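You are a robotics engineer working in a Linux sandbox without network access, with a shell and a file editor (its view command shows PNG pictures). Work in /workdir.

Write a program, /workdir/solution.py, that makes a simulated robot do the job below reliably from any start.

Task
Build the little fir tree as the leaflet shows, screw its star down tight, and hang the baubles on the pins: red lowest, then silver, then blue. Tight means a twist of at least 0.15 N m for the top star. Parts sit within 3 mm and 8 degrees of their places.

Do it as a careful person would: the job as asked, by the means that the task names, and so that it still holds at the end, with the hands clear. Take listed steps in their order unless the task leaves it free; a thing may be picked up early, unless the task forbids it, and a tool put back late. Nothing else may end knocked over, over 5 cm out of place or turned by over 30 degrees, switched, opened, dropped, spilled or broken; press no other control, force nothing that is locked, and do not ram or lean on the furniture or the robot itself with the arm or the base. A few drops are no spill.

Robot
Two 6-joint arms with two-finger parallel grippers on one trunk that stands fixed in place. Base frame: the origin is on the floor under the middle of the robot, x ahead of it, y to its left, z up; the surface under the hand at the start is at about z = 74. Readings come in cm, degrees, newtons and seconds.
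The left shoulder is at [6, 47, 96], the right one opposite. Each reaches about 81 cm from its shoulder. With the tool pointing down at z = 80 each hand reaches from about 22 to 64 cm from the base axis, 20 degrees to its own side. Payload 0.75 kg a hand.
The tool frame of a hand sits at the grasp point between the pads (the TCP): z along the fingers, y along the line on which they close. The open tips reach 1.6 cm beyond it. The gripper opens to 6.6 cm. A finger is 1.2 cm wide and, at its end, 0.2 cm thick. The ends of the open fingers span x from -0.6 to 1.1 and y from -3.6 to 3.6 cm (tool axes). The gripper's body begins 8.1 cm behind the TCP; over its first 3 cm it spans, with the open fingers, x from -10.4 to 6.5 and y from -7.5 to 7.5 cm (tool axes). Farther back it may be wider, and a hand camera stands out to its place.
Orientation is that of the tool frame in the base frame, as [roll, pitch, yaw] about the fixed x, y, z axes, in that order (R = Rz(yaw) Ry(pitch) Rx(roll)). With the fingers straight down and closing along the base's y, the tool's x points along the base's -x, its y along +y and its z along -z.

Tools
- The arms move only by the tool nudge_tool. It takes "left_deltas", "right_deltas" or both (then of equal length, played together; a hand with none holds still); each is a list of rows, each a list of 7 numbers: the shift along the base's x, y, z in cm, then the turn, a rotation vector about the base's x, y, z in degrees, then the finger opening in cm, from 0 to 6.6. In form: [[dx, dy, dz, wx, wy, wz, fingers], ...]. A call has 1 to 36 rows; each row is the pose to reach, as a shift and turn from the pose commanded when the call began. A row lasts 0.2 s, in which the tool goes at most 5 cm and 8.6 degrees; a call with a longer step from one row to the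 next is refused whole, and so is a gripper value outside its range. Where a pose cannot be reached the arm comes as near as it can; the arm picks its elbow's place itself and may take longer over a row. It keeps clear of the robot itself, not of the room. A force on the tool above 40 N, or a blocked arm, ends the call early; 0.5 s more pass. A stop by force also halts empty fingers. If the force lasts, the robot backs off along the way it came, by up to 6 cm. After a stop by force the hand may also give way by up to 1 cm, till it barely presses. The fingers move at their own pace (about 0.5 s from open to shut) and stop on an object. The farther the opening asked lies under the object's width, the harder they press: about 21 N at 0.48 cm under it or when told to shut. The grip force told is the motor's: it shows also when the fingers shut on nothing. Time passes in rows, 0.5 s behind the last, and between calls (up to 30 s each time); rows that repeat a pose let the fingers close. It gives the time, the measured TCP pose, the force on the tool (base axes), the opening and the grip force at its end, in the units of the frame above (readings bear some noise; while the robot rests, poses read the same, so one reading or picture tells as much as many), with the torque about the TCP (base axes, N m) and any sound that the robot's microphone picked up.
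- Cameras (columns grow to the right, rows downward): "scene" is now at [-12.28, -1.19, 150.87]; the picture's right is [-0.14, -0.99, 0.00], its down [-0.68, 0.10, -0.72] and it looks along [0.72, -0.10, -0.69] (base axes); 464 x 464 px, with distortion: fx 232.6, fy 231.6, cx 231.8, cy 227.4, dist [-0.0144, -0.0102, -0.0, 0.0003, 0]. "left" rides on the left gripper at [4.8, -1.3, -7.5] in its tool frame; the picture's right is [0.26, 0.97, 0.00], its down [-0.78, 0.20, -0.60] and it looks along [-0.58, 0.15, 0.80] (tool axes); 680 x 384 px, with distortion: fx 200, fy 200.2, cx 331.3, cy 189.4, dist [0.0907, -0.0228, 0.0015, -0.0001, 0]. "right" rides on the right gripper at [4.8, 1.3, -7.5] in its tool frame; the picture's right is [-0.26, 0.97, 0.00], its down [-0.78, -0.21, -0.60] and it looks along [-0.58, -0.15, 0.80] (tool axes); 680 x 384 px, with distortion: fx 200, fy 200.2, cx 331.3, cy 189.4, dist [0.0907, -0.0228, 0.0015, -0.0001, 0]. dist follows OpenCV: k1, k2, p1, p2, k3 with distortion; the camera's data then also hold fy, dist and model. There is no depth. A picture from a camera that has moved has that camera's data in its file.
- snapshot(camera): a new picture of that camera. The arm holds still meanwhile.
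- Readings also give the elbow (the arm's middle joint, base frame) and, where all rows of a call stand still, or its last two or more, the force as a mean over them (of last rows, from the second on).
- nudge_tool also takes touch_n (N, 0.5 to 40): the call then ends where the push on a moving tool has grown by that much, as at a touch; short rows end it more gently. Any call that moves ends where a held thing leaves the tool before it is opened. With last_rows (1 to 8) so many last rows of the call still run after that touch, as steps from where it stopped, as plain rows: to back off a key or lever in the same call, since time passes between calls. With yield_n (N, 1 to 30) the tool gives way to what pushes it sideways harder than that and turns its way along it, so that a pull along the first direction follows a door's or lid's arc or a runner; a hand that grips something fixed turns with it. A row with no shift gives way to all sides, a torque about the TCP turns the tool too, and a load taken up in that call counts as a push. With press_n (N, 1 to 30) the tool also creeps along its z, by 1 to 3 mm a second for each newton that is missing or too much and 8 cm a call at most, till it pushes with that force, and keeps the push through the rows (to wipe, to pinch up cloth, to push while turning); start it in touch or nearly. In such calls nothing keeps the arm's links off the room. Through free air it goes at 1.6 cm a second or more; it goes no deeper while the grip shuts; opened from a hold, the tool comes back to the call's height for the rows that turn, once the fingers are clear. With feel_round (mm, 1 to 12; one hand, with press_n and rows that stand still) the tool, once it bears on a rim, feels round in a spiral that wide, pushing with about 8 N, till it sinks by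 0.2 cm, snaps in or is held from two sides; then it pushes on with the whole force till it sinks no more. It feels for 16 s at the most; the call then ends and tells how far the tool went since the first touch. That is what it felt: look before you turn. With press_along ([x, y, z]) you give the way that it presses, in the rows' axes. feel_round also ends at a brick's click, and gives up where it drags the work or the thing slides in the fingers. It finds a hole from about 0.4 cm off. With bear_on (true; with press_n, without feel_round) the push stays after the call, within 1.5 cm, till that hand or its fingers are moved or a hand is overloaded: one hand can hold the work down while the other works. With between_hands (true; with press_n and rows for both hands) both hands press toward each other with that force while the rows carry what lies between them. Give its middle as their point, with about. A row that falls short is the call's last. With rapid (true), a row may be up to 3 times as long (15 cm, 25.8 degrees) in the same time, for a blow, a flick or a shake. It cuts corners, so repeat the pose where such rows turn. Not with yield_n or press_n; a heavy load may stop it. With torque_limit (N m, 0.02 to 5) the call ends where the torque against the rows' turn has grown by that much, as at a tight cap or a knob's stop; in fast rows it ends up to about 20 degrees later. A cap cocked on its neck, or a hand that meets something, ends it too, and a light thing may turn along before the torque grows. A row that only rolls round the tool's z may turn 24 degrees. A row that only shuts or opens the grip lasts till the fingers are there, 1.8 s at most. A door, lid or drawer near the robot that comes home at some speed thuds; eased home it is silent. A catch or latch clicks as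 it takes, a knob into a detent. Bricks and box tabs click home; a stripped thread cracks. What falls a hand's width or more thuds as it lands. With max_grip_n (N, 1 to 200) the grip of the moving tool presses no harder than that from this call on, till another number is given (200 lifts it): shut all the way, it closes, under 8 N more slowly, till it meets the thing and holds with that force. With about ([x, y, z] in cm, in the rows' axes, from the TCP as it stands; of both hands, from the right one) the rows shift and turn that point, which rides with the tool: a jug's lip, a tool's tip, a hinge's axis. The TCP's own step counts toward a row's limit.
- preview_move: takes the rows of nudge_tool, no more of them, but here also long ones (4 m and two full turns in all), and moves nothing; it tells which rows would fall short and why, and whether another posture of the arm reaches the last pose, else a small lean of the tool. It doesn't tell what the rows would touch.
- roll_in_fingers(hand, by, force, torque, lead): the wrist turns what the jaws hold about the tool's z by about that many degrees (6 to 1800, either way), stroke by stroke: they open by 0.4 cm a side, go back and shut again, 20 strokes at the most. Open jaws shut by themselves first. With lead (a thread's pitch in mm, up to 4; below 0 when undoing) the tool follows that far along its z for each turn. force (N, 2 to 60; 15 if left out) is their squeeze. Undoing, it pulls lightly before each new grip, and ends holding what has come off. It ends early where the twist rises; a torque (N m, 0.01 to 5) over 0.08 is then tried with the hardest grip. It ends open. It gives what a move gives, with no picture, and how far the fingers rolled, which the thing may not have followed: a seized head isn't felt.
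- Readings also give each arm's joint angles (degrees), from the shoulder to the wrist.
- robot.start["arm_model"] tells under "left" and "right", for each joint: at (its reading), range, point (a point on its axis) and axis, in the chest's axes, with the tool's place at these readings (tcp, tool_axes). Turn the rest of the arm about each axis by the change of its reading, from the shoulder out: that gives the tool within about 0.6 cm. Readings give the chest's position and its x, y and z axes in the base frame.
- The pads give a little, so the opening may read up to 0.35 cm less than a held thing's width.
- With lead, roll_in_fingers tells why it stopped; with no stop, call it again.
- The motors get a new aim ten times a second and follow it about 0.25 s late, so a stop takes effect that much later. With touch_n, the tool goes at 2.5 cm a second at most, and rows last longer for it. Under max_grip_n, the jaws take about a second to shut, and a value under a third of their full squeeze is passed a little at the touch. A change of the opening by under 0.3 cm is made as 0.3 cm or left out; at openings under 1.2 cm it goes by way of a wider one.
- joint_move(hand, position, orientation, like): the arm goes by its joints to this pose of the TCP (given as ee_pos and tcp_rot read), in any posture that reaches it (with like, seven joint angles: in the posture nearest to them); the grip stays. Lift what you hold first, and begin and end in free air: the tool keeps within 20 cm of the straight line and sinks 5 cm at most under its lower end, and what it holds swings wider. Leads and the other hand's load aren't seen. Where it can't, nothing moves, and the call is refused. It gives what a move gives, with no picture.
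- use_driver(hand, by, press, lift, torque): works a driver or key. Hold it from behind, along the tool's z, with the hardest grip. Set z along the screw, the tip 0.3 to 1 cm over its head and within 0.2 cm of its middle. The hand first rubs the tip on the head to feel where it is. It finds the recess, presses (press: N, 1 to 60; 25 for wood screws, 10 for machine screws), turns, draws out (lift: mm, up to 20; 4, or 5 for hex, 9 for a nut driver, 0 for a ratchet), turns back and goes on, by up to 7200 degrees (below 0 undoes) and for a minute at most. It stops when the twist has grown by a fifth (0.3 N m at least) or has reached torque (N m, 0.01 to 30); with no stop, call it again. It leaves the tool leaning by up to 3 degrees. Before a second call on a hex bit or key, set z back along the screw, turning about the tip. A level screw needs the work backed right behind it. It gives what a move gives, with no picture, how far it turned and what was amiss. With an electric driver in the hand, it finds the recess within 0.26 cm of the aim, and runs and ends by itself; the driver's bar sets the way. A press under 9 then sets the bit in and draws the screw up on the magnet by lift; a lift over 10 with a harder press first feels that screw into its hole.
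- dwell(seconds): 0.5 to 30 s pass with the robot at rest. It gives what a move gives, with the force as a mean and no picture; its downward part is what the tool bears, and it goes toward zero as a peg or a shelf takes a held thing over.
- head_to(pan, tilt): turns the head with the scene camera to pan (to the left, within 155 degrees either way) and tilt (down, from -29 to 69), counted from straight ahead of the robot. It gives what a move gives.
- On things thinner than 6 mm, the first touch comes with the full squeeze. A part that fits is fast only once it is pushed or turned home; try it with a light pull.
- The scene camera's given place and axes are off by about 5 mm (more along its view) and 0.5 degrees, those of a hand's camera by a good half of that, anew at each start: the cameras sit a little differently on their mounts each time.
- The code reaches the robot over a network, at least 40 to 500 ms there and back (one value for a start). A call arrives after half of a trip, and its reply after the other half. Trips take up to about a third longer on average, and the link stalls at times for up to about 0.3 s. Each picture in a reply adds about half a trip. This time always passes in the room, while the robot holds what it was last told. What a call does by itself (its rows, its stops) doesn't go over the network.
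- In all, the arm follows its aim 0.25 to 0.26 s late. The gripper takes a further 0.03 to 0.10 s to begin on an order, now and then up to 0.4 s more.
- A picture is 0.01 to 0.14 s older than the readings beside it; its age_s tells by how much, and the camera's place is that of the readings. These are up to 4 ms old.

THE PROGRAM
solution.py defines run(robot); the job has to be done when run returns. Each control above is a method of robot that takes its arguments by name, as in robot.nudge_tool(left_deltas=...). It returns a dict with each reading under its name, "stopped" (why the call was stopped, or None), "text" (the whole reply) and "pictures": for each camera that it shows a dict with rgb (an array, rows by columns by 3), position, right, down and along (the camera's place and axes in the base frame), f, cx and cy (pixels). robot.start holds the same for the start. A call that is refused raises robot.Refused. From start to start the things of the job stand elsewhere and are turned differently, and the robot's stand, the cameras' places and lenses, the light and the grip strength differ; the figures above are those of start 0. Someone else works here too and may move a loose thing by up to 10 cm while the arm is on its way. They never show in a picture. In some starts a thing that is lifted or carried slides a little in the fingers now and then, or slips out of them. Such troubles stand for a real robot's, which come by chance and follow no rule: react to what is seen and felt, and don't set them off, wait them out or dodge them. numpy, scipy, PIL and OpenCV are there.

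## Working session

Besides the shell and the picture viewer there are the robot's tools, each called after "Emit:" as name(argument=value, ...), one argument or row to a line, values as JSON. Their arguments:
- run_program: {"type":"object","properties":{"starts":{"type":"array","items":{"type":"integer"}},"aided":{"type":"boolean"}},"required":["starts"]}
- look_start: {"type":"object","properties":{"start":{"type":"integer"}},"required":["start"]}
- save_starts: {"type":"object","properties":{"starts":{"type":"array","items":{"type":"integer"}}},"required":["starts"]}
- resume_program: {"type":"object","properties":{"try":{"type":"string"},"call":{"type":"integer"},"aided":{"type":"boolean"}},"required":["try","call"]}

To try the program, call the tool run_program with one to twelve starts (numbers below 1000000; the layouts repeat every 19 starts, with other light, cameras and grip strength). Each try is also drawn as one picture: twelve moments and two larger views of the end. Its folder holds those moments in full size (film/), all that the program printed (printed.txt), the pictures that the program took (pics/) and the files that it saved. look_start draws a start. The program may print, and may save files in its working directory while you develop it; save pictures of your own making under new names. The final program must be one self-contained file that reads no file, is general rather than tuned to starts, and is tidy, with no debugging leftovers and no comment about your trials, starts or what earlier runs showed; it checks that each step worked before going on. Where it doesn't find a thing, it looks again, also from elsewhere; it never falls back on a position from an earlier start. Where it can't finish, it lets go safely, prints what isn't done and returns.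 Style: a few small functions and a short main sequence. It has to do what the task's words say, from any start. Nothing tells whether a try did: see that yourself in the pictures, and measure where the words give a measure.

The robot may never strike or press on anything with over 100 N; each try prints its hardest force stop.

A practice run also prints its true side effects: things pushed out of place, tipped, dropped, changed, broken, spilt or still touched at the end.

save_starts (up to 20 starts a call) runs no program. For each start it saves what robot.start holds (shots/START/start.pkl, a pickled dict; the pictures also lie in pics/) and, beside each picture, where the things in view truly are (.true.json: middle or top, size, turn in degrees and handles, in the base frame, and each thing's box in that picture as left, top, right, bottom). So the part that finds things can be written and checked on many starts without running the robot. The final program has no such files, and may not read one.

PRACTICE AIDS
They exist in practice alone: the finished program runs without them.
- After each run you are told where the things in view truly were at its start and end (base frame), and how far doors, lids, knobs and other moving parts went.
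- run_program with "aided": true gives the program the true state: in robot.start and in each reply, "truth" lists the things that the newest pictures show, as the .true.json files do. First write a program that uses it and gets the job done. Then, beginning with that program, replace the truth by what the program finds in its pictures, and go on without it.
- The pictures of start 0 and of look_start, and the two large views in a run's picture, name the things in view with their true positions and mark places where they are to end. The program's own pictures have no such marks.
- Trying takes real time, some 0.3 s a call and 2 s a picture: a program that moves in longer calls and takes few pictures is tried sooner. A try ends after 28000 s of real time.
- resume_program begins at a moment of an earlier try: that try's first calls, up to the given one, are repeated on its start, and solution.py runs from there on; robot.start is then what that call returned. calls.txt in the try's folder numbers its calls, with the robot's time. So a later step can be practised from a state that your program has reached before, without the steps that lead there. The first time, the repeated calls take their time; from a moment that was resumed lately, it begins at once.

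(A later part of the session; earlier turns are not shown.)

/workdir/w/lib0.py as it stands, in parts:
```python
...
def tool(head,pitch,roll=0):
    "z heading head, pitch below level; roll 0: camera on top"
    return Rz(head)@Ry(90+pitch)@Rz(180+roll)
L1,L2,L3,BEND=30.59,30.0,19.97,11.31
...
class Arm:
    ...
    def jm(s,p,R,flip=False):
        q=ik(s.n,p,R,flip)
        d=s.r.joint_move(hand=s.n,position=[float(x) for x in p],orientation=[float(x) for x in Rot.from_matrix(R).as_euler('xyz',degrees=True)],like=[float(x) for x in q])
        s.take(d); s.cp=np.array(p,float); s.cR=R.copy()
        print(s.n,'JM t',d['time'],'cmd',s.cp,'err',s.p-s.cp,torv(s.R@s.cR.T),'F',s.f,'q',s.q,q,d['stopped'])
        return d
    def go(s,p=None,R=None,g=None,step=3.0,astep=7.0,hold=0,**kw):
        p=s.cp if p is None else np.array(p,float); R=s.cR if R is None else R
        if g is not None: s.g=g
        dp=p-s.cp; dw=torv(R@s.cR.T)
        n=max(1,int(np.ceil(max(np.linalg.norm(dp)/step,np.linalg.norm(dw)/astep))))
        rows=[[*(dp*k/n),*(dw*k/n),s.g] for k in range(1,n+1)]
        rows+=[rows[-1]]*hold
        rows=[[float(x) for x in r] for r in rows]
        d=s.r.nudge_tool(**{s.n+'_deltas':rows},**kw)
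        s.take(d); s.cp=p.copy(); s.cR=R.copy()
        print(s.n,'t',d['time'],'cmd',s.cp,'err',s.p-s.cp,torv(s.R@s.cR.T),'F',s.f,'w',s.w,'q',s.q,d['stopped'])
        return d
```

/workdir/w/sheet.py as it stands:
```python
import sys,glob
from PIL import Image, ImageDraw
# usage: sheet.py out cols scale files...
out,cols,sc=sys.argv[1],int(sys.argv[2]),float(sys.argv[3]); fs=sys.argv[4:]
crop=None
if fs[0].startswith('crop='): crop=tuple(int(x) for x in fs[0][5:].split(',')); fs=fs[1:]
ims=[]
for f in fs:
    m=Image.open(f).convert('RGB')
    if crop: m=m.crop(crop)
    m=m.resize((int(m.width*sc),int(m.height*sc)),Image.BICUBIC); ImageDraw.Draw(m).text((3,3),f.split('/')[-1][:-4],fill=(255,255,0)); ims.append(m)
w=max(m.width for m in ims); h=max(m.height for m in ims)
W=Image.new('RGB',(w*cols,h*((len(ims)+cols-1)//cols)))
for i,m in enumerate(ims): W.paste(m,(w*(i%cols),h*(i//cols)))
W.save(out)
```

View /workdir/w/a.png

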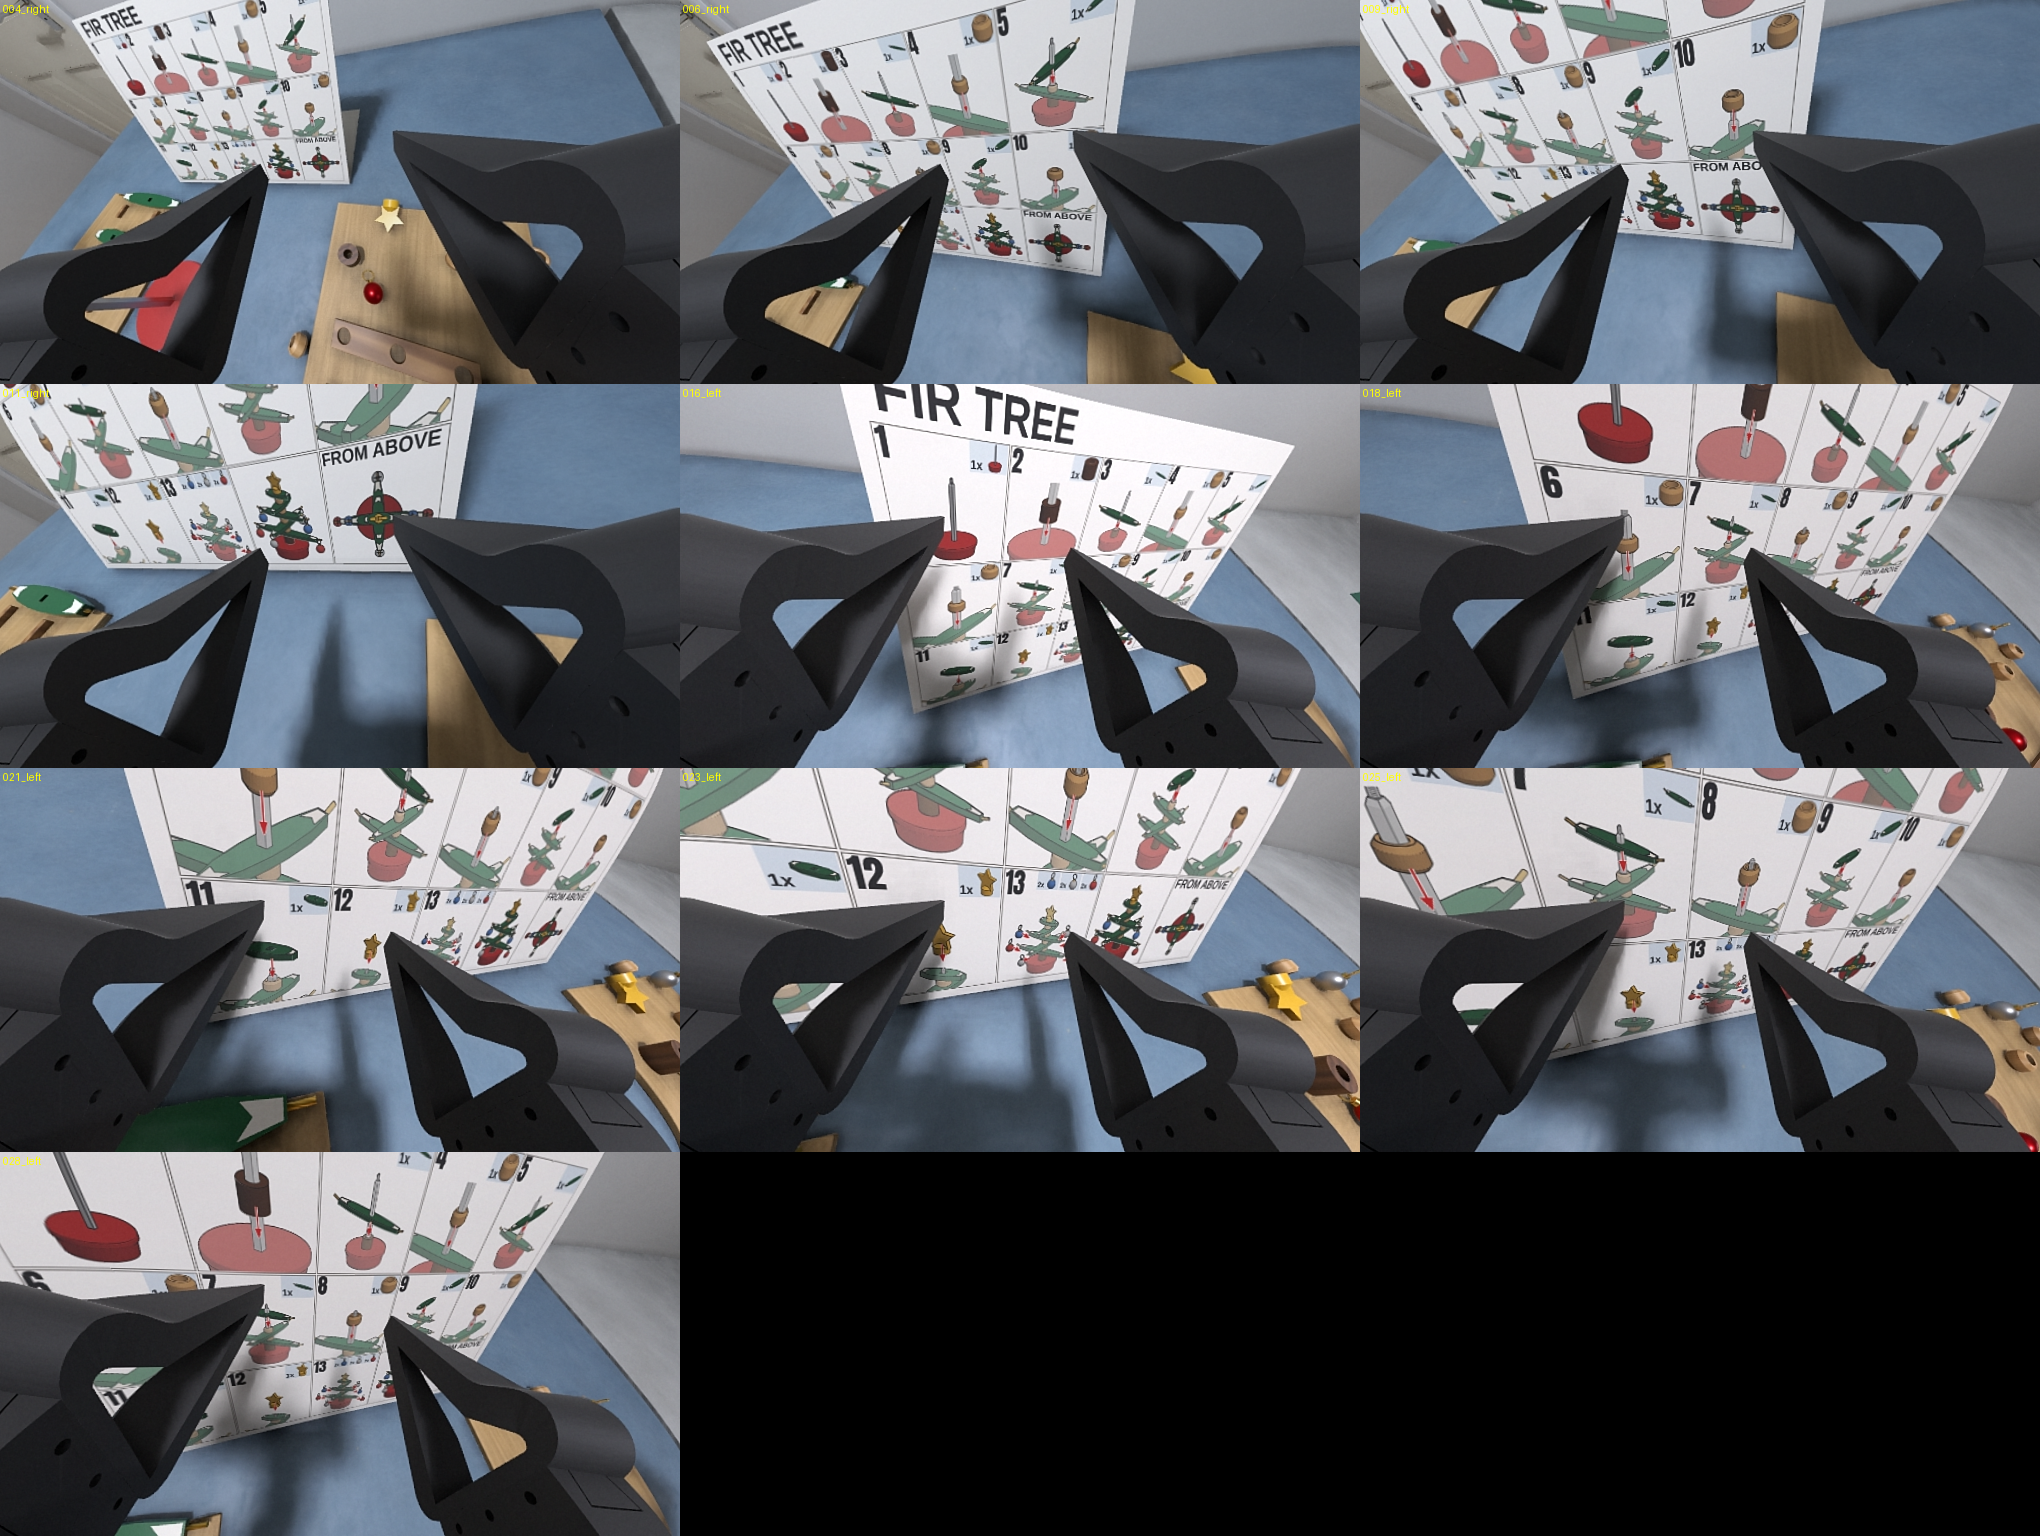

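```bash
cd /workdir; python3 -c "
from PIL import Image
P='runs/004_start4/pics/'
a=Image.open(P+'011_right.png').crop((140,40,460,190)).resize((1280,600),Image.LANCZOS)
b=Image.open(P+'025_left.png').crop((0,0,400,150)).resize((1280,480),Image.LANCZOS)
W=Image.new('RGB',(1280,1080)); W.paste(a,(0,0)); W.paste(b,(0,600)); W.save('w/a.png')"
```

```text
(no output)
```

View /workdir/w/a.png

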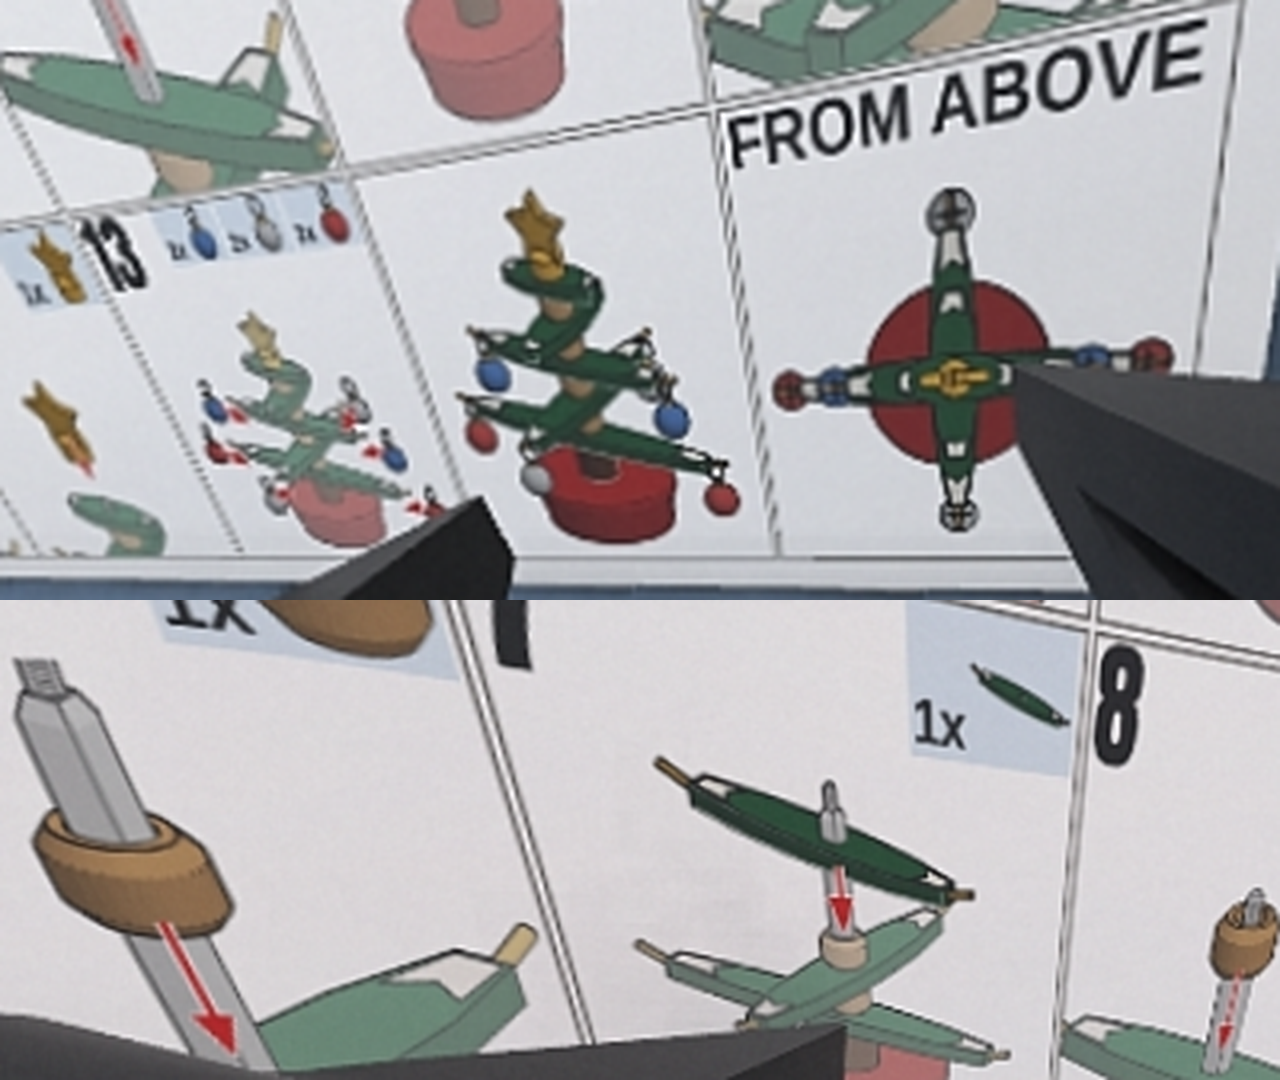

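```bash
cd /workdir; cat >> w/lib0.py <<'E'
def look(A,pt,head,pitch,back=4.5,up=0,g=None):
    R=tool(head,pitch); p=np.array(pt)-back*R[:,2]+[0,0,up]
    A.jm(p+[0,0,4],R); A.go(p,R,g=g); A.go(p+(p-A.p)*0.8); return A.r.snapshot(camera=A.n)
E
cat > w/e1.py <<'E'
def run(robot):
    L=Arm(robot,'left'); R=Arm(robot,'right')
    L.jm([35,35,100],tool(-20,60))
    look(L,[44.6,9.4,93],-44,0,back=2.5)
    look(L,[44.6,9.4,93.5],-44,50,back=2.5)
    L.go(L.cp+[-4,4,2])
    look(L,[44.6,9.4,79],-44,25,back=9,up=1)
    L.go([35,25,98])
    look(L,[51.9,33.4,76.6],-15,70,back=3.5)
    look(L,[46.4,22.5,76.6],-25,60,back=3.5)
    look(L,[46.4,33.6,76.6],-15,85,back=7)
    L.go([35,35,100])
    R.jm([45,-30,95],tool(20,60))
    look(R,[62.5,-22.1,76],20,70,back=4)
    look(R,[55.6,-16.8,76],30,70,back=4.2)
    look(R,[57.6,-30.7,76],15,60,back=4)
    look(R,[45,-33.3,78],15,50,back=4)
    look(R,[43.6,-11.5,76],40,50,back=4)
    look(R,[29.6,-35.8,75],25,80,back=4)
E
cat w/lib0.py w/e1.py > solution.py
```

```text
(no output)
```

Emit:
run_program(
  starts=[4],
)

```text
start 4: the program crashed; ended at 4 s after 2 calls; force stops 0; side effects: none; picture: runs/005_start4/film.png
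truly, at the start (base frame, cm): tree stand middle [44.6, 9.4, 83.9], turned 158.0 degrees; trunk sleeve middle [55.6, -16.8, 76.1], turned -11.0 degrees; longest bough middle [46.4, 33.6, 76.2], turned -93.0 degrees; spacer bead middle [43.6, -11.5, 75.3], turned 118.0 degrees; long bough middle [60.9, 31.3, 75.4], turned -92.0 degrees; spacer bead middle [57.6, -30.7, 75.7], turned 48.0 degrees; medium bough middle [41.0, 41.1, 76.0], turned 85.0 degrees; short bough middle [51.9, 33.4, 76.1], turned -93.0 degrees; spacer bead middle [59.3, -38.3, 75.7], turned -88.0 degrees; shortest bough middle [35.4, 34.2, 76.1], turned -93.0 degrees; red ring bauble middle [29.6, -35.8, 74.9], turned 82.0 degrees; red ring bauble middle [52.3, -20.3, 75.7], turned 175.0 degrees; silver ring bauble middle [39.5, -24.5, 77.5], turned -76.0 degrees; blue ring bauble middle [39.8, -36.2, 77.1], turned 19.0 degrees; blue ring bauble middle [45.0, -33.3, 77.1], turned -105.0 degrees; top star middle [62.5, -22.1, 75.7], turned -93.0 degrees
truly, at the end (base frame, cm): tree stand middle [44.6, 9.4, 83.9], turned 158.0 degrees; trunk sleeve middle [55.6, -16.8, 76.1], turned -11.0 degrees; longest bough middle [46.4, 33.6, 76.2], turned -93.0 degrees; spacer bead middle [43.6, -11.5, 75.3], turned 118.0 degrees; long bough middle [60.9, 31.3, 75.4], turned -92.0 degrees; spacer bead middle [57.6, -30.7, 75.7], turned 48.0 degrees; medium bough middle [41.0, 41.1, 76.0], turned 85.0 degrees; short bough middle [51.9, 33.4, 76.1], turned -93.0 degrees; spacer bead middle [59.3, -38.3, 75.7], turned -88.0 degrees; shortest bough middle [35.4, 34.2, 76.1], turned -93.0 degrees; red ring bauble middle [29.6, -35.8, 74.9], turned 82.0 degrees; red ring bauble middle [52.3, -20.3, 75.7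], turned 175.0 degrees; silver ring bauble middle [39.5, -24.5, 77.5], turned -76.0 degrees; blue ring bauble middle [39.8, -36.2, 77.1], turned 19.0 degrees; blue ring bauble middle [45.0, -33.3, 77.1], turned -105.0 degrees; top star middle [62.5, -22.1, 75.7], turned -93.0 degrees
left JM t 3.7 cmd [ 35.  35. 100.] err [-0.03 -0.09 -0.53] [0.39 1.35 0.25] F [ 1.2 -2.   0.4] q [23.9, -24.1, 0.0, 131.2, -2.7, 44.4, -174.5] [  23.64  -25.29    0.    131.53   -2.62   43.84 -174.96] None
solution.py:63: UserWarning: Gimbal lock detected. Setting third angle to zero since it is not possible to uniquely determine all angles.
  look(L,[44.6,9.4,93],-44,0,back=2.5)
Traceback (most recent call last):
  File "solution.py", line 63, in run
    look(L,[44.6,9.4,93],-44,0,back=2.5)
    ~~~~^^^^^^^^^^^^^^^^^^^^^^^^^^^^^^^^
  File "solution.py", line 59, in look
    A.jm(p+[0,0,4],R); A.go(p,R,g=g); A.go(p+(p-A.p)*0.8); return A.r.snapshot(camera=A.n)
    ~~~~^^^^^^^^^^^^^
  File "solution.py", line 41, in jm
    d=s.r.joint_move(hand=s.n,position=[float(x) for x in p],orientation=[float(x) for x in Rot.from_matrix(R).as_euler('xyz',degrees=True)],like=[float(x) for x in q])
Refused: it found no way there; nothing moved
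```

```bash
cd /workdir; sed -i 's/Rz(180+roll)/Rz(roll)/; s/roll 0: camera on top/roll 0: camera underneath/' w/lib0.py
python3 - <<'E'
s=open('/workdir/w/lib0.py').read()
s=s.replace("def look(A,pt,head,pitch,back=4.5,up=0,g=None):\n    R=tool(head,pitch)","def look(A,pt,head,pitch,back=4.5,up=0,g=None,roll=0):\n    R=tool(head,pitch,roll)")
s="import warnings; warnings.simplefilter('ignore')\n"+s
open('/workdir/w/lib0.py','w').write(s)
E
cat > w/e1.py <<'E'
def run(robot):
    L=Arm(robot,'left'); R=Arm(robot,'right')
    L.jm([35,30,100],tool(-30,50))
    look(L,[44.6,9.4,93],-44,36,back=1.0,up=0.5)
    look(L,[44.6,9.4,94.5],-44,70,back=2.0)
    L.go(L.cp+[-4,4,1])
    look(L,[44.6,9.4,79],-44,40,back=7,up=1)
    L.go([35,25,98])
    look(L,[51.9,33.4,76.6],-15,90,back=3)
    look(L,[46.4,22.5,76.6],-25,65,back=3)
    look(L,[44.4,33.6,76.6],-15,105,back=7)
    L.go([35,35,100],tool(-20,90))
    R.jm([45,-30,95],tool(20,70))
    look(R,[62.5,-22.1,76],20,60,back=4)
    look(R,[55.6,-16.8,76],30,70,back=4.2)
    look(R,[57.6,-30.7,76],15,60,back=3.5)
    look(R,[45,-33.3,78],15,60,back=3.5)
    look(R,[43.6,-11.5,76],40,70,back=3.5)
    look(R,[29.6,-35.8,75],25,90,back=3.5)
    R.go([35,-30,95],tool(30,70))
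    R.jm([35,-8,100],tool(0,90))
    L.jm([33,22,100],tool(-85,30)); robot.snapshot(camera='left')
E
cat w/lib0.py w/e1.py > solution.py
```

```text
(no output)
```

Emit:
run_program(
  starts=[4],
)

```text
start 4: the program ran to its end; ended at 81 s after 57 calls; force stops 2, the hardest at 42 N; side effects: none; picture: runs/006_start4/film.png
truly, at the start (base frame, cm): tree stand middle [44.6, 9.4, 83.9], turned 158.0 degrees; trunk sleeve middle [55.6, -16.8, 76.1], turned -11.0 degrees; longest bough middle [46.4, 33.6, 76.2], turned -93.0 degrees; spacer bead middle [43.6, -11.5, 75.3], turned 118.0 degrees; long bough middle [60.9, 31.3, 75.4], turned -92.0 degrees; spacer bead middle [57.6, -30.7, 75.7], turned 48.0 degrees; medium bough middle [41.0, 41.1, 76.0], turned 85.0 degrees; short bough middle [51.9, 33.4, 76.1], turned -93.0 degrees; spacer bead middle [59.3, -38.3, 75.7], turned -88.0 degrees; shortest bough middle [35.4, 34.2, 76.1], turned -93.0 degrees; red ring bauble middle [29.6, -35.8, 74.9], turned 82.0 degrees; red ring bauble middle [52.3, -20.3, 75.7], turned 175.0 degrees; silver ring bauble middle [39.5, -24.5, 77.5], turned -76.0 degrees; blue ring bauble middle [39.8, -36.2, 77.1], turned 19.0 degrees; blue ring bauble middle [45.0, -33.3, 77.1], turned -105.0 degrees; top star middle [62.5, -22.1, 75.7], turned -93.0 degrees
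truly, at the end (base frame, cm): tree stand middle [44.6, 9.4, 83.9], turned 158.0 degrees; trunk sleeve middle [54.5, -15.6, 76.1], turned -32.0 degrees; longest bough middle [46.4, 33.6, 76.2], turned -93.0 degrees; spacer bead middle [43.6, -11.5, 75.3], turned 118.0 degrees; long bough middle [60.9, 31.3, 75.4], turned -92.0 degrees; spacer bead middle [57.6, -30.7, 75.7], turned 48.0 degrees; medium bough middle [41.0, 41.1, 76.0], turned 85.0 degrees; spacer bead middle [66.1, -28.5, 75.2], turned -89.0 degrees; short bough middle [51.9, 33.4, 76.1], turned -93.0 degrees; spacer bead middle [59.3, -38.3, 75.7], turned -89.0 degrees; shortest bough middle [35.4, 34.2, 76.1], turned -93.0 degrees; red ring bauble middle [29.6, -35.8, 74.9], turned 82.0 degrees; red ring bauble middle [52.3, -20.3, 75.7], turned 176.0 degrees; silver ring bauble middle [39.5, -24.5, 77.5], turned -76.0 degrees; silver ring bauble middle [63.3, -34.3, 77.1], turned 7.0 degrees; blue ring bauble middle [39.8, -36.2, 77.1], turned 19.0 degrees
, 30.2, 0.0, 101.7, -4.4, 20.4, 6.9] [ 18.23  28.12   0.   101.93  -4.71  20.05   7.23] None
right t 57.0 cmd [ 55.91 -31.15  79.03] err [-0.05 -0.12 -0.33] [-0.13  0.48  0.  ] F [ 0.9 -0.3  0.9] w 6.6 q [18.1, 33.7, 0.0, 102.2, -6.1, 14.8, 8.6] None
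right t 58.1 cmd [ 55.95 -31.06  79.3 ] err [-0.11 -0.21 -0.65] [-0.16  0.58  0.  ] F [-0.2 -0.6  0.5] w 6.6 q [18.1, 33.7, 0.0, 102.3, -6.2, 14.7, 8.7] None
right JM t 60.3 cmd [ 43.31 -33.75  85.03] err [-0.2  -0.21 -0.99] [-0.56  1.4  -0.2 ] F [2.5 1.5 0.5] q [20.9, 9.2, 0.0, 131.0, -15.0, 11.9, 19.9] [ 21.08   7.63   0.   131.27 -15.22  11.63  20.19] None
right t 61.7 cmd [ 43.31 -33.75  81.03] err [-0.06 -0.14 -0.06] [-0.02  0.41 -0.55] F [-0.4  2.2  0.6] w 6.6 q [20.9, 14.6, 0.0, 132.4, -41.3, 4.6, 46.8] None
right t 62.7 cmd [ 43.36 -33.64  81.08] err [-0.13 -0.18 -0.11] [-0.16  0.27 -0.15] F [-0.4 -0.9  0.3] w 6.6 q [21.1, 14.7, 0.0, 132.5, -42.7, 4.6, 47.9] None
right JM t 65.1 cmd [ 42.68 -12.27  83.29] err [-0.45 -0.4  -0.73] [-0.71  0.71 -0.03] F [-2.2 -2.5  0.7] q [44.0, 28.4, 0.0, 98.7, -2.6, 34.0, 5.9] [43.97 28.05  0.   97.86 -2.42 34.16  5.73] None
right t 66.4 cmd [ 42.68 -12.27  79.29] err [-0.17 -0.06 -0.23] [-0.31  0.52 -0.17] F [ 1.2 -0.1  1.7] w 6.6 q [44.0, 33.1, 0.0, 98.7, -2.7, 28.9, 6.2] None
right t 67.4 cmd [ 42.82 -12.22  79.47] err [-0.31 -0.12 -0.44] [-0.31  0.52 -0.17] F [-1.1 -0.1  0.9] w 6.6 q [44.0, 33.1, 0.0, 98.7, -2.7, 28.9, 6.2] None
right JM t 69.9 cmd [ 29.6 -35.8  82.5] err [-0.1   0.   -0.48] [-0.56  0.73  0.  ] F [ 2.6  0.7 -2.2] q [25.6, 3.6, 0.0, 138.2, -0.3, 39.1, 0.8] [ 25.39   2.27   0.   138.58   0.    39.15   0.39] None
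right t 71.1 cmd [ 29.6 -35.8  78.5] err [0.08 0.03 0.11] [-0.18  0.14  0.  ] F [ 0.3 -0.1  0.8] w 6.6 q [25.5, 10.1, 0.0, 139.5, -0.3, 30.6, 0.6] None
right t 72.2 cmd [ 29.54 -35.82  78.41] err [0.02 0.01 0.06] [-0.22  0.23  0.  ] F [1.7 0.4 1.5] w 6.6 q [25.5, 10.4, 0.0, 139.7, -0.3, 30.3, 0.6] None
right t 75.1 cmd [ 35. -30.  95.] err [-0.26 -0.56 -1.19] [-1.    1.73 -0.1 ] F [ 0.1  0.8 -1.5] w 6.6 q [29.7, -10.7, 0.0, 128.0, 0.1, 44.8, -0.3] None
right JM t 77.4 cmd [ 35.  -8. 100.] err [-0.12 -0.25 -0.75] [-0.8  0.7  0.1] F [-2.5 -3.7 -2.1] q [53.3, 26.5, 0.0, 65.4, 0.1, 89.2, 53.1] [53.37 26.14  0.   64.46 -0.   89.4  53.37] None
left JM t 79.9 cmd [ 33.  22. 100.] err [-0.11 -0.01 -0.78] [ 0.61  0.92 -0.37] F [ 2.3 -1.2 -0.2] q [17.1, -7.1, 0.0, 131.8, 73.1, 56.9, -112.7] [  16.95   -8.24    0.    131.75   73.48   56.91 -112.62] None
```

```bash
cd /workdir; python3 w/sheet.py w/a.png 3 1 $(ls runs/006_start4/pics/*.png | grep -v 000_)
```

```text
(no output)
```

View /workdir/w/a.png

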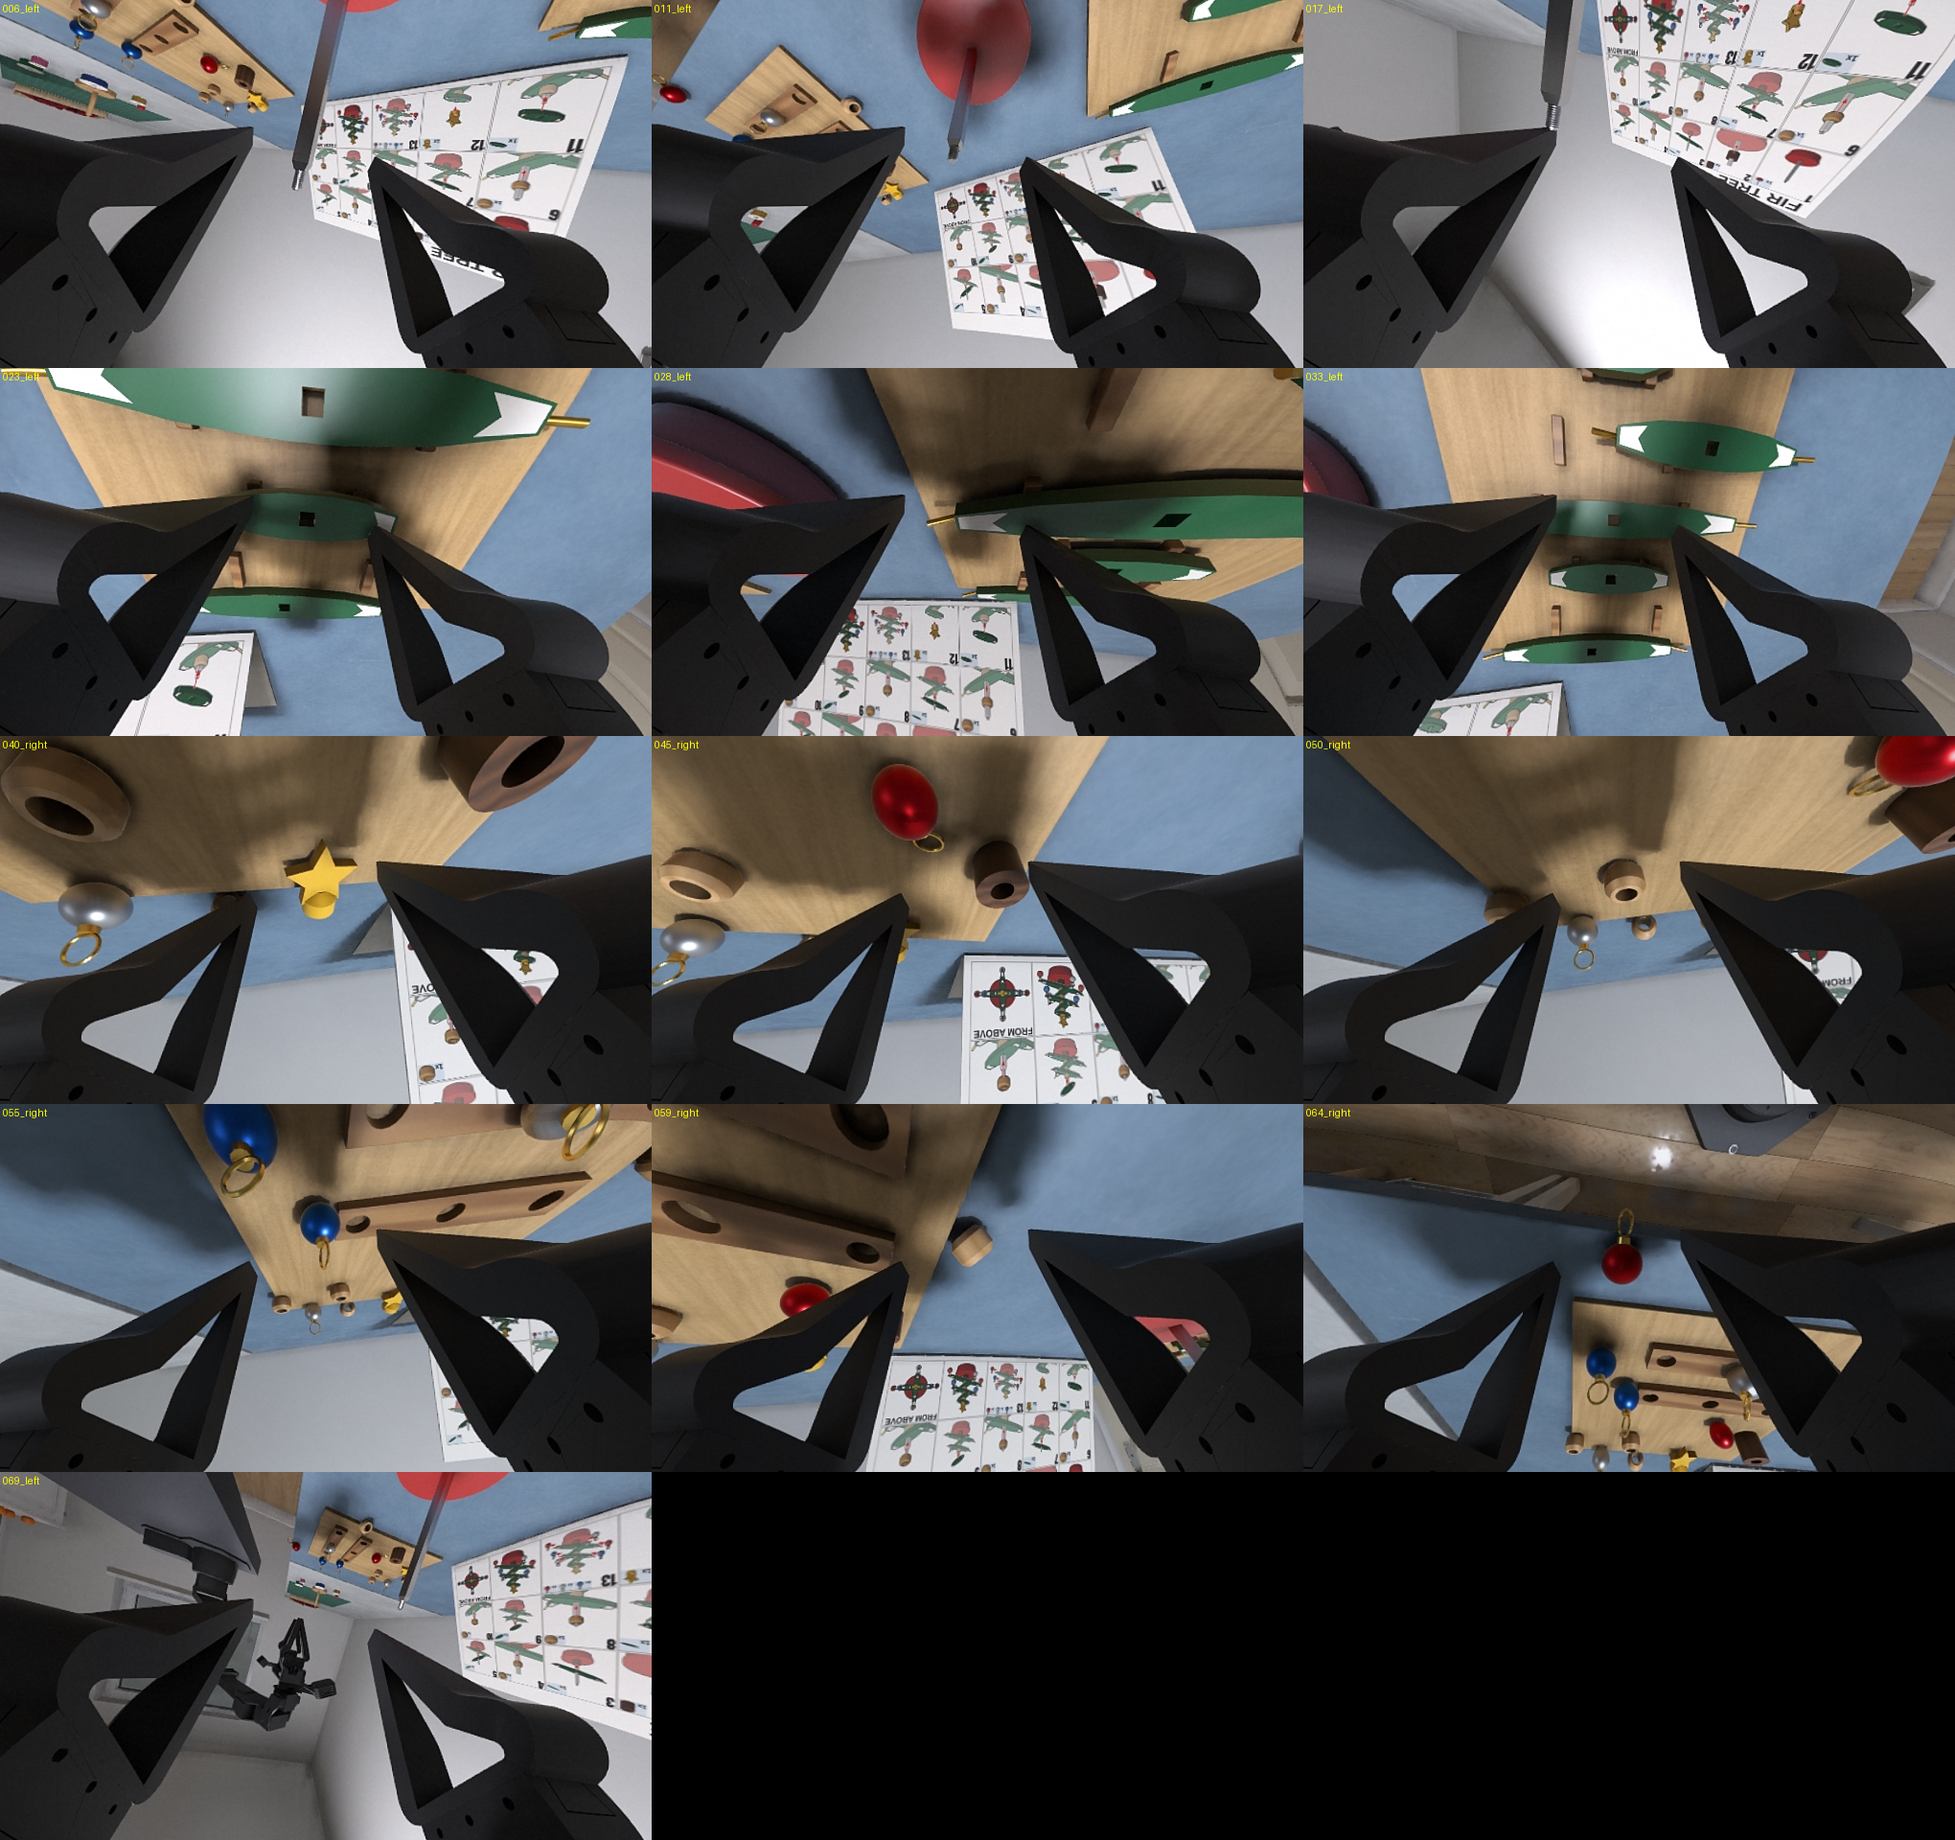

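```bash
cd /workdir; grep -v "None$" runs/006_start4/printed.txt | cut -c1-400
```

```text
left JM t 17.9 cmd [40.74 13.12 88.5 ] err [ 3.84 -0.42  6.15] [-6.27 -8.24  2.96] F [-0.7  0.7 -0.5] q [42.3, 11.2, 0.0, 119.9, -171.9, 11.5, 171.9] [  44.4    14.14    0.    123.84 -177.78    7.98  178.06] stopped (left hand): the force on the tool passed its limit at 42 N (the readings are from after the stop); the commanded pose is now the measured one
left t 20.7 cmd [37.1  14.06 76.66] err [ 7.91 -1.96 17.5 ] [-13.98 -15.81   4.42] F [-2.9  3.2  3.8] w 6.59 q [43.2, 15.6, 0.0, 123.5, -173.0, 30.3, 175.0] stopped in row 3 (left hand): the force on the tool passed its limit at 40 N (the readings are from after the stop); the commanded pose is now the measured one
```

```bash
cd /workdir; cat > w/e1.py <<'E'
def run(robot):
    L=Arm(robot,'left'); R=Arm(robot,'right')
    R.jm([33,-12,92],tool(0,90))
    L.jm([30,16,102],tool(-85,50)); robot.snapshot(camera='left')
    R.go(R=tool(-90,90),g=2.5,hold=3); robot.snapshot(camera='left')
    R.go([33,-20,100],tool(0,90))
    L.go([36,20,100],tool(-45,80),g=0)
    L.go([38,16,77.5],tool(-45,50))
    for k in range(8):
        d=L.go(L.cp+[0.7,-0.7,0],step=0.5,touch_n=15)
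        if d['stopped']: break
    robot.snapshot(camera='left')
    L.go(L.cp+[-3,3,1])
    robot.snapshot(camera='scene')
E
cat w/lib0.py w/e1.py > solution.py
```

```text
(no output)
```

Emit:
run_program(
  starts=[4],
)

```text
start 4: the program ran to its end; ended at 32 s after 19 calls; force stops 0; side effects: none; picture: runs/007_start4/film.png
truly, at the start (base frame, cm): tree stand middle [44.6, 9.4, 83.9], turned 158.0 degrees; trunk sleeve middle [55.6, -16.8, 76.1], turned -11.0 degrees; longest bough middle [46.4, 33.6, 76.2], turned -93.0 degrees; spacer bead middle [43.6, -11.5, 75.3], turned 118.0 degrees; long bough middle [60.9, 31.3, 75.4], turned -92.0 degrees; spacer bead middle [57.6, -30.7, 75.7], turned 48.0 degrees; medium bough middle [41.0, 41.1, 76.0], turned 85.0 degrees; short bough middle [51.9, 33.4, 76.1], turned -93.0 degrees; spacer bead middle [59.3, -38.3, 75.7], turned -88.0 degrees; shortest bough middle [35.4, 34.2, 76.1], turned -93.0 degrees; red ring bauble middle [29.6, -35.8, 74.9], turned 82.0 degrees; red ring bauble middle [52.3, -20.3, 75.7], turned 175.0 degrees; silver ring bauble middle [39.5, -24.5, 77.5], turned -76.0 degrees; blue ring bauble middle [39.8, -36.2, 77.1], turned 19.0 degrees; blue ring bauble middle [45.0, -33.3, 77.1], turned -105.0 degrees; top star middle [62.5, -22.1, 75.7], turned -93.0 degrees
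truly, at the end (base frame, cm): tree stand middle [44.6, 9.4, 83.9], turned 158.0 degrees; trunk sleeve middle [55.6, -16.8, 76.1], turned -11.0 degrees; longest bough middle [46.4, 33.6, 76.2], turned -93.0 degrees; spacer bead middle [43.6, -11.5, 75.3], turned 118.0 degrees; long bough middle [60.9, 31.3, 75.4], turned -92.0 degrees; spacer bead middle [57.6, -30.7, 75.7], turned 48.0 degrees; medium bough middle [41.0, 41.1, 76.0], turned 85.0 degrees; spacer bead middle [66.1, -28.5, 75.2], turned -89.0 degrees; short bough middle [51.9, 33.4, 76.1], turned -93.0 degrees; spacer bead middle [59.3, -38.3, 75.7], turned -88.0 degrees; shortest bough middle [35.4, 34.2, 76.1], turned -93.0 degrees; red ring bauble middle [29.6, -35.8, 74.9], turned 82.0 degrees; red ring bauble middle [52.3, -20.3, 75.7], turned 175.0 degrees; silver ring bauble middle [39.5, -24.5, 77.5], turned -76.0 degrees; silver ring bauble middle [63.3, -34.3, 77.1], turned 7.0 degrees; blue ring bauble middle [39.8, -36.2, 77.1], turned 19.0 degrees
right JM t 2.7 cmd [ 33. -12.  92.] err [-0.04 -0.09 -0.24] [-0.2  0.5  0. ] F [-0.6  0.1  0.2] q [52.2, 20.5, 0.0, 89.5, 0.3, 70.5, 52.0] [52.35 20.15  0.   89.58  0.   70.28 52.35] None
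left JM t 5.1 cmd [ 30.  16. 102.] err [-0.06 -0.07 -0.93] [ 1.2   1.2  -0.49] F [ 2.5 -1.2  0.3] q [38.6, -8.5, 0.0, 117.8, 37.9, 49.4, -66.3] [ 38.52  -9.97   0.   117.99  38.24  48.86 -66.3 ] None
right t 9.8 cmd [ 33. -12.  92.] err [-0.02 -0.16 -0.51] [-0.5  0.4  0.2] F [ 0.5 -0.8  0.2] w 2.52 q [52.2, 20.7, 0.0, 89.8, 0.0, 70.1, 142.0] None
right t 13.9 cmd [ 33. -20. 100.] err [-0.05  0.32 -1.12] [-1.2   1.2   0.01] F [ 2.3  2.5 -0.5] w 2.52 q [45.4, 7.1, 0.0, 94.9, 0.0, 79.8, 45.3] None
left t 16.4 cmd [ 36.  20. 100.] err [-0.29  0.34 -0.62] [ 0.43  0.71 -0.03] F [-1.7  2.  -1.3] w 0.0 q [41.5, 2.9, 0.0, 99.8, 0.8, 68.2, -3.8] None
left t 18.8 cmd [38.  16.  77.5] err [-0.5   0.99  4.22] [4.44 4.33 0.16] F [1.  0.3 0.9] w 0.0 q [43.3, 17.9, 0.0, 126.4, 20.6, 2.1, -21.9] None
left t 20.1 cmd [38.7 15.3 77.5] err [-1.01  1.4   3.84] [4.79 4.68 0.06] F [-0.7  0.7  1. ] w 0.0 q [43.3, 19.1, 0.0, 125.3, 20.6, 2.5, -22.1] None
left t 21.3 cmd [39.4 14.6 77.5] err [-0.97  1.42  3.81] [4.73 4.75 0.2 ] F [-1.5  2.1  1.1] w 0.0 q [43.3, 20.3, 0.0, 123.0, 14.4, 3.5, -15.6] None
left t 22.6 cmd [40.1 13.9 77.5] err [-0.84  1.38  3.77] [ 4.74  4.74 -0.  ] F [-1.7  1.5  0. ] w 0.0 q [43.3, 21.7, 0.0, 120.5, 10.9, 4.7, -12.4] None
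left t 23.9 cmd [40.8 13.2 77.5] err [-0.82  1.4   3.71] [ 4.8   4.68 -0.04] F [-1.7  2.5  0.8] w 0.0 q [43.3, 23.0, 0.0, 118.2, 9.0, 5.7, -10.5] None
left t 25.2 cmd [41.5 12.5 77.5] err [-0.82  1.44  3.74] [4.8  4.82 0.2 ] F [-1.5  2.2  0.2] w 0.0 q [43.3, 24.2, 0.0, 115.9, 6.7, 6.8, -7.9] None
left t 26.5 cmd [42.2 11.8 77.5] err [-0.72  1.37  3.69] [4.79 4.69 0.26] F [-1.6  1.7  0.2] w 0.0 q [43.3, 25.6, 0.0, 113.2, 5.5, 8.0, -6.8] None
left t 27.8 cmd [42.9 11.1 77.5] err [-0.93  1.32  3.72] [4.8  4.82 0.2 ] F [-1.4  1.9  0. ] w 0.0 q [43.6, 26.6, 0.0, 111.2, 3.9, 9.1, -4.8] None
left t 29.1 cmd [43.6 10.4 77.5] err [-0.91  1.34  3.61] [4.86 4.76 0.16] F [-1.8  1.9 -0.4] w 0.0 q [43.6, 28.1, 0.0, 108.5, 3.4, 10.3, -4.5] None
left t 31.1 cmd [40.6 13.4 78.5] err [-0.73  0.97  3.04] [ 5.58  5.45 -0.14] F [ 1.8 -1.3 -1.9] w 0.0 q [43.6, 22.6, 0.0, 117.2, 5.7, 8.0, -7.0] None
```

```bash
cd /workdir; ls runs/007_start4/pics | grep png | tr '\n' ' '; python3 - <<'E'
from PIL import Image
import glob
fs=sorted(f for f in glob.glob('/workdir/runs/007_start4/pics/*.png') if '000_' not in f)
ims=[Image.open(f).crop((200,0,480,260)).point(lambda v:int(255*(v/255)**0.6)).resize((700,650),Image.LANCZOS) for f in fs[:2]]
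W=Image.new('RGB',(1400,650))
for i,m in enumerate(ims): W.paste(m,(700*i,0))
W.save('/workdir/w/a.png')
E
python3 - <<'E'
s=open('/workdir/w/lib0.py').read()
s=s.replace("""'q',s.q,d['stopped'])
        return d
def look""","""'q',s.q,d['stopped'])
        extra=[l for l in d['text'].split('\\n') if not l.startswith(('time','left_','right_','chest','head','left joints','right joints'))]
        if extra: print('   ##',extra)
        return d
def look""")
open('/workdir/w/lib0.py','w').write(s)
E
cat > w/e1.py <<'E'
def run(robot):
    L=Arm(robot,'left'); R=Arm(robot,'right')
    L.go([33,21,95],tool(-45,85),g=0)
    L.go([38,16,78.0],tool(-45,85))
    for k in range(8):
        d=L.go(L.cp+[0.7,-0.7,0],step=0.5,touch_n=20)
        if d['stopped']: break
    robot.snapshot(camera='left')
    L.go(L.cp+[-3,3,1])
    L.go([35,19,80],tool(-45,85))
    L.go([35,19,82],tool(-40,40))
    robot.snapshot(camera='scene')
E
cat w/lib0.py w/e1.py > solution.py
```

```text
000_left.png 000_right.png 000_scene.png 004_left.png 006_left.png 022_left.png 024_scene.png 
```

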